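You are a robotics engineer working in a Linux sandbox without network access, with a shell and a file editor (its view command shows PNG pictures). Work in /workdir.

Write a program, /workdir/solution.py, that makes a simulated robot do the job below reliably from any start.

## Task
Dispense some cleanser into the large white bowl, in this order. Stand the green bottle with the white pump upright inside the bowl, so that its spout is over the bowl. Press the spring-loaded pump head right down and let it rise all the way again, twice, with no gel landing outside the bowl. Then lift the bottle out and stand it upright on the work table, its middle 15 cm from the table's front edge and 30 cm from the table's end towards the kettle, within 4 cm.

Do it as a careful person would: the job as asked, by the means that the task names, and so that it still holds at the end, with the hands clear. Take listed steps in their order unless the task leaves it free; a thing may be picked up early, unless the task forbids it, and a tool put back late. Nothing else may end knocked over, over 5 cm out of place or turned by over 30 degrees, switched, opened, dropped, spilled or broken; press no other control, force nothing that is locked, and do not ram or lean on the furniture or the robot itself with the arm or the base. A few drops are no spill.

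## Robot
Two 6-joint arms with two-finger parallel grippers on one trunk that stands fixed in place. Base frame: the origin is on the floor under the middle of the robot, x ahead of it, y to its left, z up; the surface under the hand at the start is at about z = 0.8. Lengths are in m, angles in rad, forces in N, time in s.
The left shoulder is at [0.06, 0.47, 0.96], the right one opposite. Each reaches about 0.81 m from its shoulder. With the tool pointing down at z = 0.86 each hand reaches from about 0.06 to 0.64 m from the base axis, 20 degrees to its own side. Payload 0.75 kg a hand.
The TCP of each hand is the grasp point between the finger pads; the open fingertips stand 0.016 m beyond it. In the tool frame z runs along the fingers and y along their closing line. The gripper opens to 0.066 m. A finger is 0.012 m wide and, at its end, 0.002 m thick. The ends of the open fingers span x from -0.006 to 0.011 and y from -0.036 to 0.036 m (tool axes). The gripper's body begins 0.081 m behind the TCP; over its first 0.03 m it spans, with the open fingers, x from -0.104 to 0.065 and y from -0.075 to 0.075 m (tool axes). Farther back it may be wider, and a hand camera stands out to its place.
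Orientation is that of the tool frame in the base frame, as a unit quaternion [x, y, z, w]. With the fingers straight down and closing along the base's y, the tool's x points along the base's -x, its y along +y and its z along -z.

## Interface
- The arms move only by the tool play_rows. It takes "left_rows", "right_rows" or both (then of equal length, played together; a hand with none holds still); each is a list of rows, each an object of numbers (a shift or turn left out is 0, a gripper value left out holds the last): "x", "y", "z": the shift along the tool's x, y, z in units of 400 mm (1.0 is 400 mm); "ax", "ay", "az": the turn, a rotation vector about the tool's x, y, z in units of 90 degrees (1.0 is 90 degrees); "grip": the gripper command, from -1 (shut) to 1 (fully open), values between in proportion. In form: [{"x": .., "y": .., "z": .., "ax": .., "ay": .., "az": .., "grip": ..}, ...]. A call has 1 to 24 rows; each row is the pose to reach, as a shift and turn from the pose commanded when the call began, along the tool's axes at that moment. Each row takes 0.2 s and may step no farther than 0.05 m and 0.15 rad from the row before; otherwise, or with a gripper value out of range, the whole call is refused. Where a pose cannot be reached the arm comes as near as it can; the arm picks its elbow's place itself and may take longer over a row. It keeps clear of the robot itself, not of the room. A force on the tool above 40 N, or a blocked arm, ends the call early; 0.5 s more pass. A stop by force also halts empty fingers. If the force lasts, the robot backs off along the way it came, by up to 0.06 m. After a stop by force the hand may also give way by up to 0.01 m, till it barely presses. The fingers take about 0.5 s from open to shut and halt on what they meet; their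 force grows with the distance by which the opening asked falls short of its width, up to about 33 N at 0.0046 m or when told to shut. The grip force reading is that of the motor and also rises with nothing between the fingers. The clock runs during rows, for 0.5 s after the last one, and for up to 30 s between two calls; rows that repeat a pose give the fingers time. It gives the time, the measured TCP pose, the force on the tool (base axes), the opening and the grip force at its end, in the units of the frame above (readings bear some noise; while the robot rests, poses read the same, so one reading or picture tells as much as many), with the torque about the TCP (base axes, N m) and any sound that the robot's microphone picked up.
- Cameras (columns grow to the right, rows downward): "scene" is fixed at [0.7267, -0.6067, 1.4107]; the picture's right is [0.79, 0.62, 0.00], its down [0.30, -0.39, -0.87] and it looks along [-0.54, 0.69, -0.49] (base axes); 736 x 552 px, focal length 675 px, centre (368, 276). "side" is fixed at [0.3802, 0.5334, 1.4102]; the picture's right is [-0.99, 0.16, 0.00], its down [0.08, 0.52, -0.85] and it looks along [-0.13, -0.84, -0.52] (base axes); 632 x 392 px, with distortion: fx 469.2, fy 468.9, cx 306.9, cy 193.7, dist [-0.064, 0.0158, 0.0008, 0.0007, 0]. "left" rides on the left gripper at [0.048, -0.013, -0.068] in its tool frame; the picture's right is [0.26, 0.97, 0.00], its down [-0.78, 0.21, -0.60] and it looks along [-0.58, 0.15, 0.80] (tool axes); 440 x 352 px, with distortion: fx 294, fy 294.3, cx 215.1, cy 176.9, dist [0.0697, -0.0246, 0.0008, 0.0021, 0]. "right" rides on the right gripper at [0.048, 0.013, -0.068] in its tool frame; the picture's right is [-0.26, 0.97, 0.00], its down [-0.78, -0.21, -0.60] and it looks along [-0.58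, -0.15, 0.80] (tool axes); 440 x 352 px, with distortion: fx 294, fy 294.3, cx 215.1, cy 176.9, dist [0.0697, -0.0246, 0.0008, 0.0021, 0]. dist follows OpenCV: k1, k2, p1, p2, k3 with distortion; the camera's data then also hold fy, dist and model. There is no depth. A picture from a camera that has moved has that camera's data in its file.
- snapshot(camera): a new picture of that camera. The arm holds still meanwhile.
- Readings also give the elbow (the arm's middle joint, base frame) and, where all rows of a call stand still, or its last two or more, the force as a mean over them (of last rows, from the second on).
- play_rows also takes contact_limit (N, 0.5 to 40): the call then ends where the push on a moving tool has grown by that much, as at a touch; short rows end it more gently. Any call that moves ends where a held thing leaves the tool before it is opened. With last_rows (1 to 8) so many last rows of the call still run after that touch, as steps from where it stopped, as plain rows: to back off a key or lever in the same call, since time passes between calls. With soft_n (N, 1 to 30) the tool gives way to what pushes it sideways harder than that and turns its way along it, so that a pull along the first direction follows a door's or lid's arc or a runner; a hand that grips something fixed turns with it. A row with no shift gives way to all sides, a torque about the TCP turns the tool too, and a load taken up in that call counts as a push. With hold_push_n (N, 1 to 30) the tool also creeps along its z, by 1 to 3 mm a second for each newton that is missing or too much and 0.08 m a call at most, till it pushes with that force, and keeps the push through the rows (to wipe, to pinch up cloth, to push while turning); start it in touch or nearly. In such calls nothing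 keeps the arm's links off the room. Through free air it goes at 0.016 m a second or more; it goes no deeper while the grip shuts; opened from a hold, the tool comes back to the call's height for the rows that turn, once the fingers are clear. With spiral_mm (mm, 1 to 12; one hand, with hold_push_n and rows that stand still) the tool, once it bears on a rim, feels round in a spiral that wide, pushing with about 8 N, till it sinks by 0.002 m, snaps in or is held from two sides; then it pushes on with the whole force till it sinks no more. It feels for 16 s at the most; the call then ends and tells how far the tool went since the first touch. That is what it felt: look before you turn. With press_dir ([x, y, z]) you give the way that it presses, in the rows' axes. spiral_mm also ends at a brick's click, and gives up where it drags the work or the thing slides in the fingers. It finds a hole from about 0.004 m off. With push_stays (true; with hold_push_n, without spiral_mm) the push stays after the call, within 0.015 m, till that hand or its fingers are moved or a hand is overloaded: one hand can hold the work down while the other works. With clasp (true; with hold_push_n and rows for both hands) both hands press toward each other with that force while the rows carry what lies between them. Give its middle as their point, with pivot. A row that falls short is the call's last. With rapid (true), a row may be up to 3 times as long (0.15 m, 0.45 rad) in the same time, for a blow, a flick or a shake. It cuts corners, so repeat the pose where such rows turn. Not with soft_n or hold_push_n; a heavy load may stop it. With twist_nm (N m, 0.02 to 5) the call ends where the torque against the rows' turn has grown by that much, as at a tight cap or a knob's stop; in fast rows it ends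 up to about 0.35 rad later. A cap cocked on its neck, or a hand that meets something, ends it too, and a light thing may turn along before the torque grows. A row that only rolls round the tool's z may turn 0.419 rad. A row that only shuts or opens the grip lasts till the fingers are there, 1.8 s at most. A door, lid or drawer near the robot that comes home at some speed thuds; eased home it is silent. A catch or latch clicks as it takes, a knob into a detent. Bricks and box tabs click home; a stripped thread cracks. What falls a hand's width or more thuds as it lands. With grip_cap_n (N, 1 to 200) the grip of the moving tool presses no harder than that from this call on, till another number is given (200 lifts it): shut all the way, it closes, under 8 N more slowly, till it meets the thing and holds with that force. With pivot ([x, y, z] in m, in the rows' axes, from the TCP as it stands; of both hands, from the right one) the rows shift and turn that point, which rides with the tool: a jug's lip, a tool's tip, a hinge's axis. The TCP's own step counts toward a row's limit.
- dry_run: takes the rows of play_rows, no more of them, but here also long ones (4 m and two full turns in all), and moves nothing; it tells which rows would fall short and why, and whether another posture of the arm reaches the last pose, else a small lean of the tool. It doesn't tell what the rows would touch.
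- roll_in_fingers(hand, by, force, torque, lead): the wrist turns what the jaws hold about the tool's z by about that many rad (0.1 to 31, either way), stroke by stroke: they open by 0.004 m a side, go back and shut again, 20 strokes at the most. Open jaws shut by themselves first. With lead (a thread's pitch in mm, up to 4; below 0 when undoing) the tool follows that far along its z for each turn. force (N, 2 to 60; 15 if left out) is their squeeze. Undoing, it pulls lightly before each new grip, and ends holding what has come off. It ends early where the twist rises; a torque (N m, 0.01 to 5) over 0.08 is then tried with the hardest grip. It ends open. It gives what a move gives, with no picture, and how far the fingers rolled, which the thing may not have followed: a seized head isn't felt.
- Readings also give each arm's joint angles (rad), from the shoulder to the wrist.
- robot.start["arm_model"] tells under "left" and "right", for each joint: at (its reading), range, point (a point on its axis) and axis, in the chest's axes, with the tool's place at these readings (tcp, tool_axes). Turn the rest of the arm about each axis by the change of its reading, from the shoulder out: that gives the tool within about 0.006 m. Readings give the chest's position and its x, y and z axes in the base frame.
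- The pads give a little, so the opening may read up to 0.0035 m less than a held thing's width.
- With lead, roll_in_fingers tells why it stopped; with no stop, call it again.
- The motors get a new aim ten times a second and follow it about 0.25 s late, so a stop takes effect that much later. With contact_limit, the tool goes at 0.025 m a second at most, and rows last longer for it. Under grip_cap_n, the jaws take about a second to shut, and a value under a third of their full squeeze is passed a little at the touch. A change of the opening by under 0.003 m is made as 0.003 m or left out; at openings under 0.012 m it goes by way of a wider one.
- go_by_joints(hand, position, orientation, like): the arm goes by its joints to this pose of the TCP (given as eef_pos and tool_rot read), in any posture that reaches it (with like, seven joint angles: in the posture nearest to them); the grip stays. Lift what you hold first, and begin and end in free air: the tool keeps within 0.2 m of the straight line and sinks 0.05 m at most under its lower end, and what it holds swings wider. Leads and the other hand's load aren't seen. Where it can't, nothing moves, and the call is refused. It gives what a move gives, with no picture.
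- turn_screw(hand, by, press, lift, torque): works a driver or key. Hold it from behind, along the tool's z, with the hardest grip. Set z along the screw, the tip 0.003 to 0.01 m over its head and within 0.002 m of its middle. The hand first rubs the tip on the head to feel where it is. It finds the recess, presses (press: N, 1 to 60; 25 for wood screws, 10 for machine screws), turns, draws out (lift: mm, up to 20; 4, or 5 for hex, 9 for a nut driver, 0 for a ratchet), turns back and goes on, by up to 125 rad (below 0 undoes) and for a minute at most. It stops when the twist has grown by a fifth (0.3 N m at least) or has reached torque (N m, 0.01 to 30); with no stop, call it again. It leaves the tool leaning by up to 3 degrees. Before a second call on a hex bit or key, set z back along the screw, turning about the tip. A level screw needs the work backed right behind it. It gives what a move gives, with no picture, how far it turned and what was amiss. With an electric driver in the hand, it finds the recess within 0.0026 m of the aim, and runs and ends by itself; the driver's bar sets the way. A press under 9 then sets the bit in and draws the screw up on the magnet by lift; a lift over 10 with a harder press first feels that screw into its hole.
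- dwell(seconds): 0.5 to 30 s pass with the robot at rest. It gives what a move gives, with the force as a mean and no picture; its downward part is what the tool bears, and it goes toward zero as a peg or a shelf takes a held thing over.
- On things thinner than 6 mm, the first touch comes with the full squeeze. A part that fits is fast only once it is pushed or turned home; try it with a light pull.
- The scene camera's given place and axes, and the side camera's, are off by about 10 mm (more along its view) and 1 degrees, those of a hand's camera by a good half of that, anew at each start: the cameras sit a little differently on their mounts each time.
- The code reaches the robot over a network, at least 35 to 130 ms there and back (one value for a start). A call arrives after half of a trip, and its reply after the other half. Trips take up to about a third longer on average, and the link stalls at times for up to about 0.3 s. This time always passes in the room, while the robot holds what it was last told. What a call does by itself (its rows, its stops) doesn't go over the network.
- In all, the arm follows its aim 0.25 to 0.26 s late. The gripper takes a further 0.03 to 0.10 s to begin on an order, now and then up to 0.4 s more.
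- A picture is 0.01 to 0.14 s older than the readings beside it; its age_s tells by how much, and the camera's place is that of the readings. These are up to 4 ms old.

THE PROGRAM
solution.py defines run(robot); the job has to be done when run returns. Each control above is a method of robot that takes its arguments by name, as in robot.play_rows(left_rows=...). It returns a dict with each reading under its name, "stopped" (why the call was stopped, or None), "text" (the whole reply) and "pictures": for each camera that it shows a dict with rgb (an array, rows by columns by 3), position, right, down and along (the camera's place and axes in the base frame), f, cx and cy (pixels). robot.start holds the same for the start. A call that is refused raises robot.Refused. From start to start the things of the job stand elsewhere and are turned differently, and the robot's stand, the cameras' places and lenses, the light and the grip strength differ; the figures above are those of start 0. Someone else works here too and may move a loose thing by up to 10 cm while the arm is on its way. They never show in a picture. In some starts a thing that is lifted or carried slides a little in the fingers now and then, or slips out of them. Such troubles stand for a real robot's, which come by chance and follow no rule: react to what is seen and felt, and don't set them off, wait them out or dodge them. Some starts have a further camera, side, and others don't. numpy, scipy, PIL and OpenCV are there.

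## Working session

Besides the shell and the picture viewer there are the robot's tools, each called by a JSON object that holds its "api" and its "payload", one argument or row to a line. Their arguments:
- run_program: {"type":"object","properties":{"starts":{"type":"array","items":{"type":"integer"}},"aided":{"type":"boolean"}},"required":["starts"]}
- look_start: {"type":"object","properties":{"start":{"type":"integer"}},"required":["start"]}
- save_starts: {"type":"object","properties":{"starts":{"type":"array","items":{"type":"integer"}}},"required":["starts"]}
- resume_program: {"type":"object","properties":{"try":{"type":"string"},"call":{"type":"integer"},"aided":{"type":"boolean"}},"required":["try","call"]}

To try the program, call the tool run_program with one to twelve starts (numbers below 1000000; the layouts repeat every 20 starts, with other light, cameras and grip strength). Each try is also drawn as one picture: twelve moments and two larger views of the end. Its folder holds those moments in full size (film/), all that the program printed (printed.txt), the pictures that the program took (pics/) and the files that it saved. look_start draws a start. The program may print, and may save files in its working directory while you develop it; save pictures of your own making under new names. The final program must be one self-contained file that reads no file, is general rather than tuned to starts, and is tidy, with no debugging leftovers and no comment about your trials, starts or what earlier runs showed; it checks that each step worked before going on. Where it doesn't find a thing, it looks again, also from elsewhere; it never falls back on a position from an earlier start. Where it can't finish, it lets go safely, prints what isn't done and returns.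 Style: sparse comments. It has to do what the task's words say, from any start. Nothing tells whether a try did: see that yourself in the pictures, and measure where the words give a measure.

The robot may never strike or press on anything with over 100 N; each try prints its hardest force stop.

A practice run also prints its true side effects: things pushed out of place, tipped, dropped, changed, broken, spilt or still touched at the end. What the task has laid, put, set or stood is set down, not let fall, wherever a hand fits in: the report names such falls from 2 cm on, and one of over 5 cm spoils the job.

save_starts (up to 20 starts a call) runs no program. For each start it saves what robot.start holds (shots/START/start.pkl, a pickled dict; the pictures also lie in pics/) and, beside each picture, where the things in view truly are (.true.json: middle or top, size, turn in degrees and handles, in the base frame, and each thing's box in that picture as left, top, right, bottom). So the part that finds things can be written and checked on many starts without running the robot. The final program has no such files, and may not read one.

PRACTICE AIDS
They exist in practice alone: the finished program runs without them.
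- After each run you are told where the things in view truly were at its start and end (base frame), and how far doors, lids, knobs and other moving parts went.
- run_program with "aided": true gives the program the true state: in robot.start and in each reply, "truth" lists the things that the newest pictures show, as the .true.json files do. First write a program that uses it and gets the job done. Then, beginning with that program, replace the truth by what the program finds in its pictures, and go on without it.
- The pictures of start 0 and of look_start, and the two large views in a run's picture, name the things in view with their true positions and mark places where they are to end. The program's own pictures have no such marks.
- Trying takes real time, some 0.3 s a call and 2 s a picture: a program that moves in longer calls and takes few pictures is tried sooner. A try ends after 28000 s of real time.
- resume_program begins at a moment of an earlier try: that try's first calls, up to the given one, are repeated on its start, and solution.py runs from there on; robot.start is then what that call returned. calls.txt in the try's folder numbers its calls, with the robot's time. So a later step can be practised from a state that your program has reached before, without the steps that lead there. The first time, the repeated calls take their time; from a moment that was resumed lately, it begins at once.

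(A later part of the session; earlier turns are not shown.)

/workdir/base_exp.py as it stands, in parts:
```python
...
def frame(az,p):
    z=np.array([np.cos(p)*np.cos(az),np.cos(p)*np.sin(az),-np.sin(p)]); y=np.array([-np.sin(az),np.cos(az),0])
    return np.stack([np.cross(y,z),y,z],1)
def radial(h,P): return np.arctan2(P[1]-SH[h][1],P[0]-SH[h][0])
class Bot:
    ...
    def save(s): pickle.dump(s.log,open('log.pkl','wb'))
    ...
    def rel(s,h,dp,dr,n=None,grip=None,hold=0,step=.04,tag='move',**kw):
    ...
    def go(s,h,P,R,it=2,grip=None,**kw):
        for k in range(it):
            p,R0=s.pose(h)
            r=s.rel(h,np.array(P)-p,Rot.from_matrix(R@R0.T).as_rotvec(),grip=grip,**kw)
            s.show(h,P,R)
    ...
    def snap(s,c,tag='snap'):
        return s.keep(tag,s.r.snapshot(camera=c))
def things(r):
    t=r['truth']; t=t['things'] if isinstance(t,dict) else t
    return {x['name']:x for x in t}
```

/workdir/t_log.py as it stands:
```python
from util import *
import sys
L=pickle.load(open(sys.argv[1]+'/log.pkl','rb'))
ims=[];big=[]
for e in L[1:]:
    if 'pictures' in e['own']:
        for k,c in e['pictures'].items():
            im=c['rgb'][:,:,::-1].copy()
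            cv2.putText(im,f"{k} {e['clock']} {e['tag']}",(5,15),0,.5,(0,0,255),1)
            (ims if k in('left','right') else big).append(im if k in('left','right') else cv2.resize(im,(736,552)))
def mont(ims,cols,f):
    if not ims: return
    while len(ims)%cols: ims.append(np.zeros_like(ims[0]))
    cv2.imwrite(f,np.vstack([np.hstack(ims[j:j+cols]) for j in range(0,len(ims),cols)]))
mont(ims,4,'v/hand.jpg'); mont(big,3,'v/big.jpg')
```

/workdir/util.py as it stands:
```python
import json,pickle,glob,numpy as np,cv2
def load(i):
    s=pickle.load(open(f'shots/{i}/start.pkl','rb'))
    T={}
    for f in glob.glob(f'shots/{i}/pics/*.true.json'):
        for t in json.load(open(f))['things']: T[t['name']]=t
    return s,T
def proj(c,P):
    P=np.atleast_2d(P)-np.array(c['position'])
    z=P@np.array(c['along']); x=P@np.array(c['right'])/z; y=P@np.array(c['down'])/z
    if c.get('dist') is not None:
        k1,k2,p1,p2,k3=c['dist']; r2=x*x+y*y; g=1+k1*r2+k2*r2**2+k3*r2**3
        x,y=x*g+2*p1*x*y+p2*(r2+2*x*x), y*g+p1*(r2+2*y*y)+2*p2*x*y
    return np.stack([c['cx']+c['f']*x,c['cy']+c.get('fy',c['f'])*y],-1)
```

View /workdir/v/z.jpg

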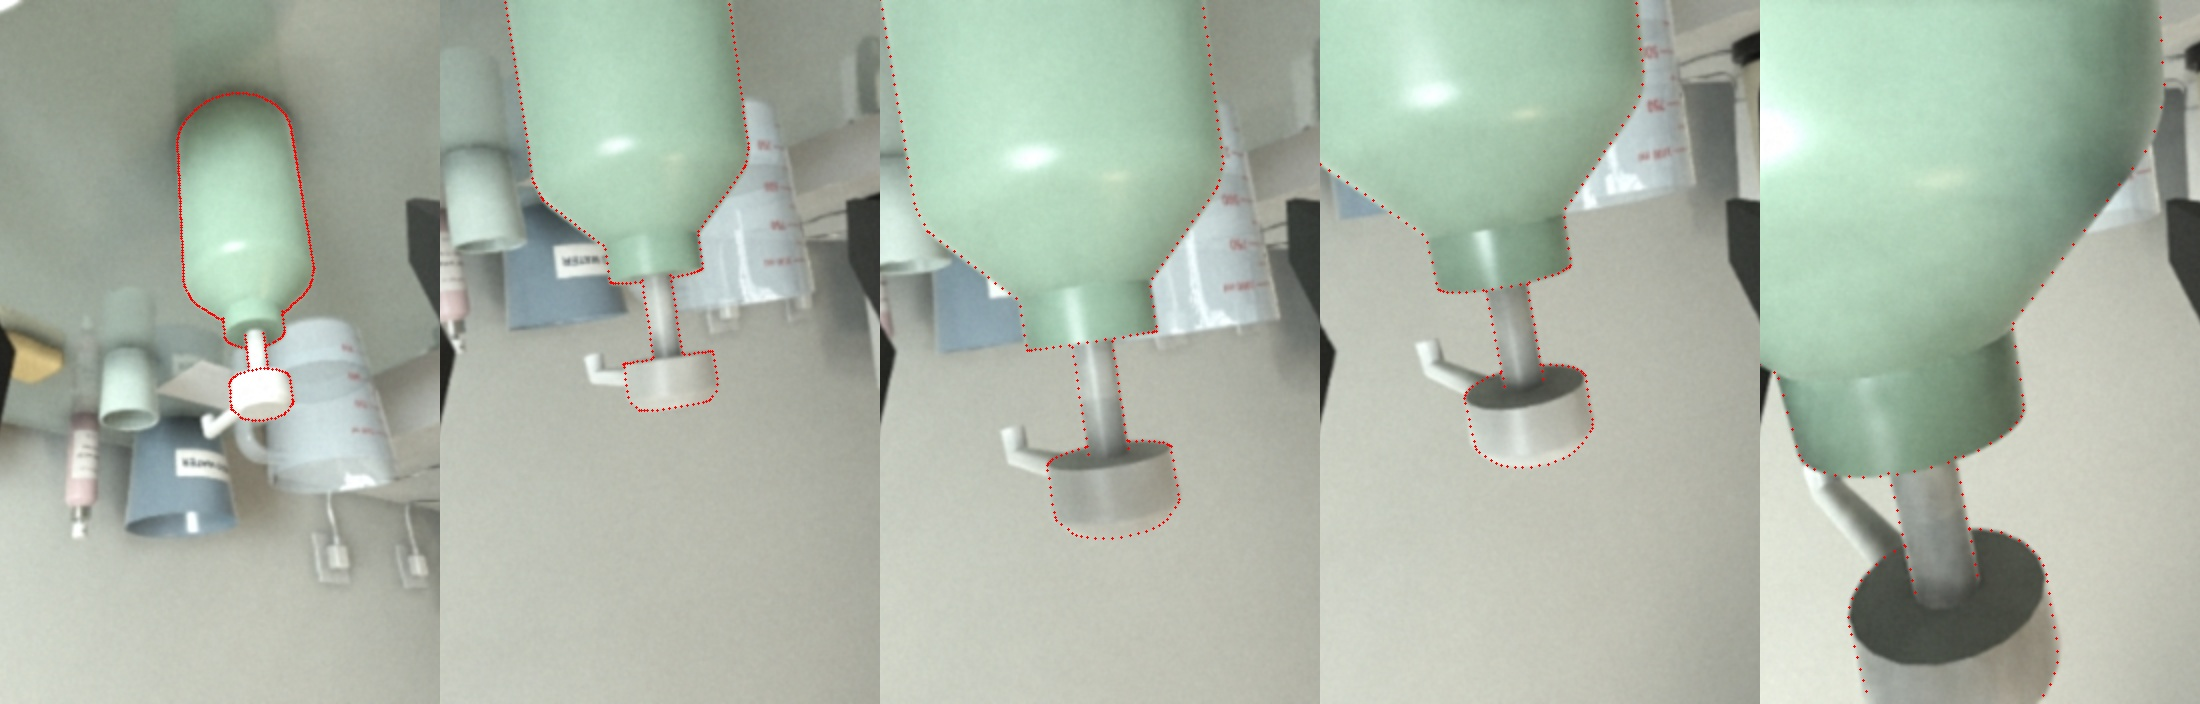

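```bash
cd /workdir; cat > e2.py <<'E'
def lookpose(h,X,az,p,D,roll=0):
    sg=1 if h=='right' else -1
    R=frame(az,p)@Rot.from_rotvec([0,0,roll]).as_matrix()
    ray=np.array([-.5767,-.153*sg,.8025])-.15*np.array([-.7757,-.2057*sg,-.5967]); ray/=np.linalg.norm(ray)
    return X-D*R@ray-R@np.array([.048,.013*sg,-.068]),R
def run(robot):
    b=Bot(robot); T=things(robot.start); d=np.radians
    B=np.array(T['cleanser bottle']['centre']); W=np.array(T['splash bowl']['centre'])
    M=(B+W)/2
    h='left'
    b.go(h,[.25,.35,1.15],frame(d(-35),d(90)),it=1)
    h='right'
    for g in(0,-1,1):
        b.rel(h,[0,0,0],[0,0,0],hold=4,grip=g); b.snap(h,'grip')
    b.rel(h,[0,0,0],[0,0,0],hold=4,grip=1)
    for az,p,D,ro in((0,90,.42,0),(20,80,.42,0),(-25,70,.4,0),(-10,55,.36,0),(10,65,.36,20),(10,75,.38,-25),(40,100,.4,0),(40,70,.38,0),(20,55,.35,0)):
        P,R=lookpose(h,M,d(az),d(p),D,d(ro)); b.go(h,P,R,it=1); b.snap(h,'both')
    az=radial(h,B); u=np.array([np.cos(az),np.sin(az),0]); N=np.array([B[0],B[1],.936])
    for back,up,p,da in ((.12,.06,50,0),(.08,.03,35,0),(.06,.01,20,0),(.07,.02,20,-20),(.07,.02,25,20)):
        b.go(h,N-back*frame(az+d(da),0)[:,2]+[0,0,up],frame(az+d(da),d(p)),it=1); b.snap(h,'bottle')
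    az=radial(h,W)
    for up,p in((.2,50),(.18,75),(.2,90)):
        b.go(h,W+[0,0,up]-.08*frame(az,0)[:,2],frame(az,d(p)),it=1); b.snap(h,'bowl')
    b.go(h,[.25,-.45,1.15],frame(d(20),d(90)),it=1)
    h='left'
    for az,p,D,ro in((-20,80,.45,0),(-50,70,.42,0),(-70,60,.42,0),(-35,60,.38,0),(-35,85,.42,20)):
        P,R=lookpose(h,M,d(az),d(p),D,d(ro)); b.go(h,P,R,it=1); b.snap(h,'both')
    b.snap('scene')
    b.save()
E
cat base_exp.py e2.py > solution.py
```

```text
(no output)
```

{"api": "run_program", "payload": {
  "starts": [0,2,7,13],
  "aided": true
}}

```text
start 0: the program ran to its end; ended at 48 s after 54 calls; force stops 0; side effects: none; picture: runs/004_start0/film.png
truly, at the start (base frame, m): cleanser bottle middle [0.46, 0.009, 0.871], turned 15.0 degrees; splash bowl middle [0.388, -0.221, 0.833], turned -65.0 degrees; cleanser pump middle [0.468, 0.011, 0.975], slid to -0.0 (shut 0.0, open 0.013); work table top [0.608, -0.269, 0.8], turned 180.0 degrees; timer dial middle [0.555, -0.165, 0.837], turned to 0.0 degrees (shut 0.0, open 180.0); wind-up timer middle [0.555, -0.165, 0.814], turned -90.0 degrees
truly, at the end (base frame, m): cleanser bottle middle [0.46, 0.009, 0.871], turned 15.0 degrees; splash bowl middle [0.388, -0.221, 0.833], turned -65.0 degrees; cleanser pump middle [0.468, 0.011, 0.975], slid to -0.0 (shut 0.0, open 0.013); work table top [0.608, -0.269, 0.8], turned 180.0 degrees; timer dial middle [0.555, -0.165, 0.837], turned to 0.0 degrees (shut 0.0, open 180.0); wind-up timer middle [0.555, -0.165, 0.814], turned -90.0 degrees
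truly, parts that move: cleanser pump slides from 0 (shut) to 13 (open) mm: -0 at the start, -0 to -0 on the way, -0 at the end; timer dial turns from 0 (shut) to 180 (open) degrees: 0 at the start, 0 to 0 on the way, 0 at the end; work table mask drawer slides from 0 (shut) to 328 (open) mm: -0 at the start, -0 to -0 on the way, -0 at the end
1948 -0.0334  0.9772] err [ -0.0332   1.2359 -12.762 ] [-2.   0.6 -0.6] F [0.1, 19.0, -0.4] op 0.0655 0.1 None
  17.4 right p [ 0.2193 -0.0723  1.0381] err [-1.0812  0.2664  1.532 ] [ 0.  -0.5  0.7] F [1.9, 16.3, 4.0] op 0.0655 0.0 None
  19.6 right p [ 0.239  -0.162   1.0781] err [ 0.1017 -0.0003  0.9137] [ 1.2  0.4 -0.1] F [4.6, 12.6, 2.5] op 0.0655 0.0 None
  21.1 right p [ 0.3245 -0.1417  1.1536] err [-13.5245  -9.6613  -2.2114] [ 1.8 -3.1 -0.6] F [-14.3, -15.2, -15.3] op 0.0655 0.0 None
  22.8 right p [ 0.2454 -0.2119  1.0565] err [ 2.5355  3.141  -3.8446] [-0.7  1.1  0.2] F [7.3, 8.3, 4.4] op 0.0655 0.1 None
  24.3 right p [ 0.199  -0.1587  0.993 ] err [ 0.4743 -1.7906  7.6528] [ 1.5 -0.9 -0.4] F [-0.8, 0.5, 5.7] op 0.0655 0.2 None
  26.1 right p [ 0.3771 -0.0853  0.9901] err [-5.9833 -2.1923 -5.9   ] [-1.1  0.1  0.1] F [-8.1, -9.2, 0.0] op 0.0655 0.1 None
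  27.4 right p [ 0.411  -0.0469  0.9721] err [2.2778 5.5051 6.1   ] [ 0.5 -0.1  0.6] F [0.8, 2.1, 5.7] op 0.0655 0.0 None
  28.6 right p [ 0.4238 -0.0374  0.9456] err [ 2.2583 -0.3462 -0.4   ] [ 0.1  0.2 -0.3] F [1.6, 0.6, 6.1] op 0.0655 0.2 None
  29.9 right p [ 0.3994 -0.0291  0.9515] err [-0.0613 -2.9566 -4.5   ] [-0.1 -0.3  0.4] F [-5.0, -12.3, 4.2] op 0.0655 0.1 None
  32.1 right p [ 0.4343 -0.056   0.9553] err [-1.9144  0.835  -0.7   ] [-0.1  0.4 -1.1] F [-10.0, -6.4, 2.1] op 0.0655 0.1 None
  34.3 right p [ 0.33   -0.2649  1.0289] err [ 5.7192  4.4722 -4.1   ] [1.3 1.  0.8] F [8.9, 6.7, 0.5] op 0.0655 0.0 None
  35.5 right p [ 0.3252 -0.2715  1.028 ] err [ 0.9192 -2.1278 15.    ] [ 13.6 -14.3   0.2] F [-7.1, -4.2, -5.1] op 0.0655 0.1 None
  36.8 right p [ 0.3257 -0.2726  1.0309] err [ 1.4192 -3.2278 -2.1   ] [ 13.2 -11.9   0.2] F [-9.6, -5.7, -6.2] op 0.0655 0.1 None
  38.5 right p [ 0.2736 -0.4042  1.1136] err [ 23.6  45.8 -36.4] [ 5.  -1.8  4.1] F [1.7, 3.5, -7.9] op 0.0655 0.1 None
  41.0 left p [0.216  0.0117 1.1489] err [ 4.9862 84.1904  0.1771] [ 1.   1.4 -3.3] F [-3.5, 10.8, -5.2] op 0.0661 0.1 None
  42.9 left p [0.2419 0.0478 1.0761] err [ -0.1933  -4.2857 -11.1738] [1.7 0.2 0.4] F [6.0, -17.7, 7.0] op 0.0661 0.1 None
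  44.5 left p [0.2956 0.141  1.0442] err [1.2043 1.2393 1.8337] [-0.9  0.4 -0.2] F [9.3, -11.6, 4.7] op 0.0661 0.0 None
  46.2 left p [0.2063 0.0107 1.0278] err [-0.7135  4.9296  6.8867] [-0.7 -0.6 -0.1] F [-1.5, 14.6, -4.0] op 0.0661 0.0 None
  48.1 left p [0.2756 0.0024 1.1239] err [-14.2153  -2.0638 -16.5911] [-3.3 -2.9  3.6] F [-4.1, 11.0, -5.1] op 0.0661 0.1 None

start 2: the program ran to its end; ended at 44 s after 54 calls; force stops 0; side effects: none; picture: runs/004_start2/film.png
truly, at the start (base frame, m): cleanser bottle middle [0.432, 0.011, 0.871], turned -17.0 degrees; splash bowl middle [0.351, -0.15, 0.833], turned 89.0 degrees; cleanser pump middle [0.44, 0.008, 0.975], slid to -0.0 (shut 0.0, open 0.013); work table top [0.608, -0.269, 0.8], turned 180.0 degrees; timer dial middle [0.555, -0.165, 0.837], turned to 0.0 degrees (shut 0.0, open 180.0); wind-up timer middle [0.555, -0.165, 0.814], turned -90.0 degrees
truly, at the end (base frame, m): cleanser bottle middle [0.432, 0.011, 0.871], turned -17.0 degrees; splash bowl middle [0.351, -0.15, 0.833], turned 89.0 degrees; cleanser pump middle [0.44, 0.008, 0.975], slid to -0.0 (shut 0.0, open 0.013); work table top [0.608, -0.269, 0.8], turned 180.0 degrees; timer dial middle [0.555, -0.165, 0.837], turned to 0.0 degrees (shut 0.0, open 180.0); wind-up timer middle [0.555, -0.165, 0.814], turned -90.0 degrees; work table mask drawer middle [0.425, -0.269, 0.689], slid to -0.0 (shut 0.0, open 0.328); mask practice form middle [0.625, -0.325, 0.838], turned 180.0 degrees
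truly, parts that move: cleanser pump slides from 0 (shut) to 13 (open) mm: -0 at the start, -0 to -0 on the way, -0 at the end; timer dial turns from 0 (shut) to 180 (open) degrees: 0 at the start, 0 to 0 on the way, 0 at the end; work table brush drawer slides from 0 (shut) to 328 (open) mm: 0 at the start, 0 to 0 on the way, 0 at the end; work table mask drawer slides from 0 (shut) to 328 (open) mm: -0 at the start, -0 to -0 on the way, -0 at the end

  15.0 right p [0.1637 0.0038 0.9743] err [  1.3668   1.9359 -15.662 ] [-1.7  0.4 -0.4] F [-0.8, 24.2, 0.8] op 0.066 0.1 None
  16.4 right p [ 0.1849 -0.0375  1.0382] err [-2.9812 -1.4336  1.632 ] [ 0.4 -0.6  0.4] F [0.9, 19.0, 5.1] op 0.066 0.0 None
  18.4 right p [ 0.2083 -0.1248  1.08  ] err [1.9017 0.6997 2.8137] [ 1.   0.2 -0. ] F [3.7, 15.2, 4.5] op 0.066 0.1 None
  19.8 right p [ 0.2894 -0.1076  1.1509] err [-16.1245 -12.0613  -4.9114] [ 2.4 -3.5 -1. ] F [-13.4, -20.5, -16.9] op 0.066 0.0 None
  21.3 right p [ 0.2114 -0.1747  1.0566] err [ 1.0355  3.841  -3.7446] [-1.   0.9  0. ] F [6.4, 10.6, 5.2] op 0.066 0.1 None
  22.8 right p [ 0.1661 -0.1223  0.9928] err [ 0.0743 -1.8906  7.4528] [ 1.5 -0.6  0.1] F [0.4, 1.0, 5.5] op 0.066 0.1 None
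  24.4 right p [ 0.3538 -0.0868  0.9917] err [-4.787  -2.8762 -4.3   ] [-1.2 -0.1  0.4] F [-7.3, -10.4, -2.0] op 0.066 0.0 None
  25.6 right p [ 0.3868 -0.0491  0.9728] err [3.742  3.1825 6.8   ] [ 0.6  0.1 -0.2] F [2.6, 2.7, 6.7] op 0.066 0.1 None
  26.6 right p [ 0.3977 -0.0373  0.9454] err [ 2.4065 -0.8381 -0.6   ] [-0.1 -0.1 -0.2] F [2.7, 0.6, 6.3] op 0.066 0.0 None
  27.9 right p [ 0.3709 -0.0277  0.9501] err [-1.9199 -1.3139 -5.9   ] [ 0.1 -0.   0.2] F [-4.5, -13.6, 3.7] op 0.066 0.0 None
  29.8 right p [ 0.4086 -0.0551  0.9562] err [-2.0968  0.5796  0.2   ] [ 0.1  0.5 -0.6] F [-11.8, -7.0, 2.2] op 0.066 0.0 None
  31.6 right p [ 0.303  -0.2063  1.0298] err [ 5.823   2.8868 -3.2   ] [1.4 1.3 0.4] F [11.0, 7.0, 2.5] op 0.066 0.0 None
  32.6 right p [ 0.2971 -0.2108  1.0298] err [-0.077  -1.6132 16.8   ] [ 18.1 -13.1  -0.3] F [-5.7, -8.2, -6.0] op 0.066 0.0 None
  33.8 right p [ 0.298  -0.2117  1.031 ] err [ 0.823  -2.5132 -2.    ] [ 18.6 -12.4   0.1] F [-8.4, -7.9, -6.3] op 0.066 0.1 None
  34.8 right p [ 0.2957 -0.245   1.0406] err [  45.7  205.  -109.4] [ 12.4 -13.1  23.9] F [1.1, 1.9, -8.4] op 0.066 0.1 None
  37.6 left p [0.1834 0.0023 1.149 ] err [ 4.8862 38.2904  0.2771] [ 0.4  0.5 -2.1] F [-2.4, 16.3, -10.3] op 0.066 0.0 None
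  39.3 left p [0.2075 0.0852 1.0809] err [-2.0933 -3.3857 -6.3738] [1.5 0.2 0.7] F [3.9, -15.2, 6.8] op 0.066 0.0 None
  40.7 left p [0.2642 0.1759 1.0419] err [ 2.3043 -0.3607 -0.4663] [-0.5  0.3 -0.5] F [7.5, -9.8, 5.8] op 0.066 0.1 None
  42.5 left p [0.1735 0.0494 1.0245] err [-1.0135  7.1296  3.5867] [-0.8 -0.6 -0.1] F [1.0, 14.0, -5.2] op 0.066 0.0 None
  44.1 left p [0.2566 0.0375 1.1415] err [-0.7153 -3.4638  1.0089] [-0.2  0.2  0.3] F [-9.4, 20.8, -15.9] op 0.066 0.1 None

start 7: the program ran to its end; ended at 49 s after 54 calls; force stops 0; side effects: none; picture: runs/004_start7/film.png
truly, at the start (base frame, m): cleanser bottle middle [0.573, 0.088, 0.871], turned 61.0 degrees; splash bowl middle [0.465, -0.191, 0.833], turned 157.0 degrees; cleanser pump middle [0.577, 0.095, 0.975], slid to -0.0 (shut 0.0, open 0.013); work table top [0.708, -0.169, 0.8], turned 180.0 degrees
truly, at the end (base frame, m): cleanser bottle middle [0.573, 0.088, 0.871], turned 61.0 degrees; splash bowl middle [0.465, -0.191, 0.833], turned 157.0 degrees; cleanser pump middle [0.577, 0.095, 0.975], slid to -0.0 (shut 0.0, open 0.013); work table top [0.708, -0.169, 0.8], turned 180.0 degrees; timer dial middle [0.655, -0.065, 0.837], turned to 0.0 degrees (shut 0.0, open 180.0); wind-up timer middle [0.655, -0.065, 0.814], turned -90.0 degrees
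truly, parts that move: cleanser pump slides from 0 (shut) to 13 (open) mm: -0 at the start, -0 to -0 on the way, -0 at the end; timer dial turns from 0 (shut) to 180 (open) degrees: 0 at the start, 0 to 0 on the way, 0 at the end; work table mask drawer slides from 0 (shut) to 328 (open) mm: -0 at the start, -0 to -0 on the way, -0 at the end; work table brush drawer slides from 0 (shut) to 328 (open) mm: 0 at the start, 0 to 0 on the way, 0 at the end
0.066 0.1 None
  14.9 right p [0.2889 0.0197 0.9946] err [-0.9332 -0.1641  4.638 ] [ 0.7  0.1 -0.5] F [0.8, 4.7, 6.2] op 0.066 0.0 None
  16.1 right p [ 0.313  -0.0137  1.0192] err [ -2.3812   4.3664 -17.368 ] [-2.1 -0.4 -0.2] F [7.1, 20.3, 5.8] op 0.066 0.1 None
  18.2 right p [ 0.3366 -0.1065  1.0751] err [ 2.7017  0.9997 -2.0863] [1.  0.7 0.1] F [6.5, 10.0, -0.2] op 0.066 0.1 None
  19.5 right p [ 0.3812 -0.0979  1.1266] err [-51.8245 -20.3613 -29.2114] [  6.2 -12.6  -2.1] F [-10.7, -11.9, -8.9] op 0.066 0.0 None
  21.1 right p [ 0.3396 -0.1596  1.0543] err [ 1.7355  0.941  -6.0446] [-0.9  1.2 -0.2] F [7.9, 10.8, 3.8] op 0.066 0.1 None
  22.7 right p [ 0.2935 -0.1061  0.9987] err [-0.0257 -3.6906 13.3528] [ 1.8 -0.9  0.1] F [-0.2, 2.4, 7.2] op 0.066 0.1 None
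  24.7 right p [0.486  0.0032 0.9869] err [-5.7841  3.5401 -9.1   ] [-0.9  0.  -0.2] F [-14.2, -15.6, -4.5] op 0.066 0.1 None
  26.1 right p [0.5212 0.0306 0.9716] err [2.3439 1.4934 5.6   ] [0.1 0.4 0.4] F [2.5, 3.0, 5.7] op 0.066 0.1 None
  27.4 right p [0.5366 0.0424 0.9446] err [ 4.208  -1.4299 -1.4   ] [-0.2 -0.3 -0.4] F [2.8, 2.7, 5.5] op 0.066 0.0 None
  29.0 right p [0.5079 0.0533 0.951 ] err [-2.9563 -2.4795 -5.    ] [-0.1  0.   0.6] F [-9.3, -15.8, 3.3] op 0.066 0.1 None
  30.7 right p [0.5254 0.0429 0.931 ] err [-20.7061  19.5275 -25.    ] [  0.5  -0.7 -20.9] F [12.5, 10.2, -10.7] op 0.066 0.0 None
  34.1 right p [ 0.4157 -0.2059  1.0283] err [16.5806 30.4844 -4.7   ] [ 1.6 -4.2  1.1] F [12.1, 8.8, 0.2] op 0.066 0.1 None
  35.6 right p [ 0.3939 -0.2406  1.0215] err [-5.2194 -4.2156  8.5   ] [ 0.7 -0.9  0. ] F [-11.3, -7.0, -6.7] op 0.066 0.0 None
  37.0 right p [ 0.4005 -0.237   1.0318] err [ 1.3806 -0.6156 -1.2   ] [-0.1 -0.  -0. ] F [-11.8, -9.7, -6.4] op 0.066 0.1 None
  39.4 right p [ 0.256  -0.4445  1.1481] err [ 6.   5.5 -1.9] [0.3 1.1 0. ] F [1.4, 1.6, -8.7] op 0.066 0.1 None
  42.0 left p [0.2962 0.0461 1.1512] err [-9.8138 64.0904  2.4771] [ 1.   1.2 -2.7] F [-5.4, 12.4, -7.2] op 0.066 0.1 None
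  43.7 left p [0.3359 0.1023 1.0766] err [ -1.1933  -4.2857 -10.6738] [1.2 0.8 0.7] F [10.2, -14.4, 6.5] op 0.066 0.1 None
  45.2 left p [0.3908 0.1933 1.0432] err [ 1.4043 -0.9607  0.8337] [-0.8  0.4 -0.2] F [13.7, -7.8, 3.3] op 0.066 0.1 None
  47.0 left p [0.3017 0.0632 1.0253] err [-0.3135  2.9296  4.3867] [-0.6 -0.9 -0.3] F [-5.0, 12.5, -5.5] op 0.066 0.0 None
  48.9 left p [0.3696 0.0578 1.1257] err [-15.2153  -1.1638 -14.7911] [-3.2 -3.1  3.1] F [-9.2, 12.7, -8.4] op 0.066 0.2 None

start 13: the program ran to its end; ended at 44 s after 54 calls; force stops 0; side effects: none; picture: runs/004_start13/film.png
truly, at the start (base frame, m): cleanser bottle middle [0.498, 0.044, 0.871], turned 84.0 degrees; splash bowl middle [0.384, -0.155, 0.833], turned 56.0 degrees; cleanser pump middle [0.499, 0.052, 0.975], slid to -0.0 (shut 0.0, open 0.013); work table top [0.658, -0.219, 0.8], turned 180.0 degrees
truly, at the end (base frame, m): cleanser bottle middle [0.498, 0.044, 0.871], turned 84.0 degrees; splash bowl middle [0.384, -0.155, 0.833], turned 56.0 degrees; cleanser pump middle [0.499, 0.052, 0.975], slid to -0.0 (shut 0.0, open 0.013); work table top [0.658, -0.219, 0.8], turned 180.0 degrees; timer dial middle [0.605, -0.115, 0.837], turned to 0.0 degrees (shut 0.0, open 180.0); wind-up timer middle [0.605, -0.115, 0.814], turned -90.0 degrees; mask practice form middle [0.675, -0.275, 0.838], turned 180.0 degrees
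truly, parts that move: cleanser pump slides from 0 (shut) to 13 (open) mm: -0 at the start, -0 to -0 on the way, -0 at the end; timer dial turns from 0 (shut) to 180 (open) degrees: 0 at the start, 0 to 0 on the way, 0 at the end; work table mask drawer slides from 0 (shut) to 328 (open) mm: -0 at the start, -0 to -0 on the way, -0 at the end
t p [0.2127 0.0187 0.9787] err [  0.8668   2.8359 -11.262 ] [-1.3  0.4  0.2] F [0.7, 18.0, 2.4] op 0.0661 0.2 None
  15.0 right p [ 0.2373 -0.0212  1.0332] err [-0.0812  0.8664 -3.368 ] [-0.3 -0.5 -0.4] F [2.9, 20.6, 3.9] op 0.0661 0.1 None
  17.0 right p [ 0.257  -0.1121  1.078 ] err [ 1.1017 -0.6003  0.8137] [0.9 0.2 0.3] F [5.3, 15.7, 4.0] op 0.0661 0.1 None
  18.3 right p [ 0.3217 -0.0976  1.1455] err [-33.3245 -16.0613 -10.3114] [ 4.4 -7.5 -1.5] F [-11.4, -16.5, -13.0] op 0.0661 0.0 None
  19.8 right p [ 0.2626 -0.1611  1.0516] err [ 2.7355  3.441  -8.7446] [-1.4  1.5 -0. ] F [7.3, 9.8, 4.4] op 0.0661 0.0 None
  21.3 right p [ 0.2147 -0.1089  0.9963] err [-0.8257 -2.4906 10.9528] [ 1.6 -0.9 -0.1] F [1.6, -1.6, 4.6] op 0.0661 0.1 None
  23.1 right p [ 0.4164 -0.0476  0.9908] err [-3.7688 -0.2638 -5.2   ] [-0.6  0.   0.3] F [-9.8, -10.5, -2.6] op 0.0661 0.0 None
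  24.3 right p [ 0.4502 -0.0147  0.9712] err [4.0875 2.1908 5.2   ] [ 0.1 -0.1 -0.1] F [0.6, 2.3, 5.5] op 0.0661 0.1 None
  25.3 right p [ 0.4612 -0.0023  0.9453] err [ 2.1156 -0.6319 -0.7   ] [-0.1  0.1 -0.1] F [1.6, 0.3, 6.0] op 0.0661 0.0 None
  26.7 right p [0.4363 0.0066 0.9519] err [-0.8139 -2.8619 -4.1   ] [0.1 0.2 0.1] F [-5.3, -12.8, 3.5] op 0.0661 0.0 None
  28.7 right p [ 0.4707 -0.0195  0.9568] err [-2.8591  2.0945  0.8   ] [ 0.1  0.  -0.9] F [-11.1, -7.9, 2.7] op 0.0661 0.1 None
  30.8 right p [ 0.3327 -0.2096  1.0274] err [ 6.0596  1.1663 -5.6   ] [0.8 1.2 0.6] F [10.9, 8.0, -0.6] op 0.0661 0.1 None
  31.8 right p [ 0.327  -0.2136  1.0279] err [ 0.3596 -2.8337 14.9   ] [ 14.9 -12.6   0.5] F [-8.5, -6.5, -5.3] op 0.0661 0.0 None
  33.0 right p [ 0.3288 -0.214   1.0299] err [ 2.1596 -3.2337 -3.1   ] [ 16.7 -13.    0.3] F [-9.7, -6.3, -5.4] op 0.0661 0.0 None
  34.0 right p [ 0.322  -0.2478  1.0398] err [  72.   202.2 -110.2] [ 11.4 -12.4  20.9] F [2.9, 5.2, -6.5] op 0.0661 0.1 None
  36.8 left p [0.2261 0.0152 1.1509] err [-1.9138 37.1904  2.1771] [ 0.8  0.3 -1.7] F [-2.0, 10.8, -6.0] op 0.0661 0.2 None
  38.6 left p [0.2608 0.098  1.0799] err [ 1.7067 -4.5857 -7.3738] [1.2 0.5 0.6] F [7.2, -15.8, 7.5] op 0.0661 0.1 None
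  40.0 left p [0.3121 0.192  1.044 ] err [0.7043 1.7393 1.6337] [-1.   0.3 -0.6] F [11.2, -9.4, 5.9] op 0.0661 0.1 None
  41.6 left p [0.2235 0.061  1.0244] err [-0.5135  4.7296  3.4867] [-0.4 -0.6  0.2] F [-3.5, 14.0, -5.5] op 0.0661 0.2 None
  43.6 left p [0.3068 0.0519 1.1444] err [-0.0153 -3.0638  3.9089] [-0.5 -0.2  0. ] F [-9.6, 15.6, -10.3] op 0.0661 0.0 None
```

```bash
cd /workdir; cat > t_j.py <<'E'
from util import *
import sys
np.set_printoptions(precision=2,suppress=True,linewidth=160)
L=pickle.load(open(sys.argv[1]+'/log.pkl','rb'))
for e in L:
    if e['tag']=='move': print(e['clock'],np.array(e['right_joint angles'])[[0,1,3,4,5,6]],np.array(e['left_joint angles'])[[0,1,3,4,5,6]], [l for l in e['text'].split('\n') if ':' not in l or l.split(':')[0] not in e][:2])
E
python3 t_j.py runs/004_start0 | cut -c1-330| sed -n '5,26p'; python3 t_log.py runs/004_start2; python3 -c "
import cv2; im=cv2.imread('/workdir/v/hand.jpg'); h=352
t=[im[r*h:(r+1)*h,c*440:(c+1)*440] for r in range(im.shape[0]//h) for c in range(4)]
import numpy as np
t=[t[i] for i in (0,1,3,4,5,6,7,9,10,11,17,18,20,21,22)]
cv2.imwrite('/workdir/v/hand.jpg',np.vstack([np.hstack(t[j:j+5]) for j in range(0,15,5)]))"
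```

```text
9.6 [1.04 0.2  1.03 0.   1.92 1.04] [ 0.55 -0.4   1.67  0.01  1.87 -0.06] []
10.7 [1.07 0.57 0.37 0.   2.2  1.06] [ 0.55 -0.4   1.67  0.01  1.87 -0.06] []
12.1 [ 1.17  0.02  1.37 -0.13  1.66  0.81] [ 0.55 -0.4   1.67  0.01  1.87 -0.06] []
14.4 [ 1.36  0.79  0.28 -0.4   2.09  1.58] [ 0.55 -0.4   1.67  0.01  1.87 -0.06] []
16.1 [ 1.52  0.4   1.41 -0.6   1.48  1.8 ] [ 0.55 -0.4   1.67  0.01  1.87 -0.06] []
17.4 [ 1.38  0.11  1.58 -0.43  1.31  1.62] [ 0.55 -0.4   1.67  0.01  1.87 -0.06] []
19.6 [ 1.16 -0.12  1.67 -0.2   1.43  0.56] [ 0.55 -0.4   1.67  0.01  1.87 -0.06] []
21.1 [0.89 0.44 0.62 0.02 2.19 0.21] [ 0.55 -0.4   1.67  0.01  1.87 -0.06] []
22.8 [ 1.01 -0.34  1.97 -0.1   1.2   0.33] [ 0.55 -0.4   1.67  0.01  1.87 -0.06] []
24.3 [ 1.46 -0.22  2.17 -0.68  0.99  1.45] [ 0.55 -0.4   1.67  0.01  1.87 -0.06] []
26.1 [ 0.89  0.11  1.82 -0.03  0.53  0.03] [ 0.55 -0.4   1.67  0.01  1.87 -0.06] []
27.4 [ 0.87  0.23  1.87  0.17  0.07 -0.17] [ 0.55 -0.4   1.67  0.01  1.87 -0.06] []
28.6 [ 0.87  0.36  1.98  0.   -0.41  0.  ] [ 0.55 -0.4   1.67  0.01  1.87 -0.06] []
29.9 [ 1.1   0.37  1.93  1.08 -0.61 -0.78] [ 0.55 -0.4   1.67  0.01  1.87 -0.06] []
32.1 [ 0.67  0.34  1.88 -1.29 -0.5   1.01] [ 0.55 -0.4   1.67  0.01  1.87 -0.06] []
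34.3 [ 0.62 -0.46  2.28 -3.05 -0.63  3.06] [ 0.55 -0.4   1.67  0.01  1.87 -0.06] []
35.5 [ 0.61 -0.44  2.23 -3.05 -0.76  3.05] [ 0.55 -0.4   1.67  0.01  1.87 -0.06] []
36.8 [ 0.59 -0.28  2.   -3.06 -1.12  3.06] [ 0.55 -0.4   1.67  0.01  1.87 -0.06] []
38.5 [ 0.23 -0.46  1.84 -3.06 -1.72  2.96] [ 0.55 -0.4   1.67  0.01  1.87 -0.06] []
41.0 [ 0.23 -0.46  1.84 -3.06 -1.72  2.96] [ 1.29  0.65  0.27 -0.14  2.14  0.8 ] []
42.9 [ 0.23 -0.46  1.84 -3.06 -1.72  2.96] [ 1.22  0.14  1.38 -0.13  1.33  0.36] []
44.5 [ 0.23 -0.47  1.84 -3.06 -1.72  2.96] [ 0.85 -0.15  1.89  0.25  0.92 -0.47] []
```

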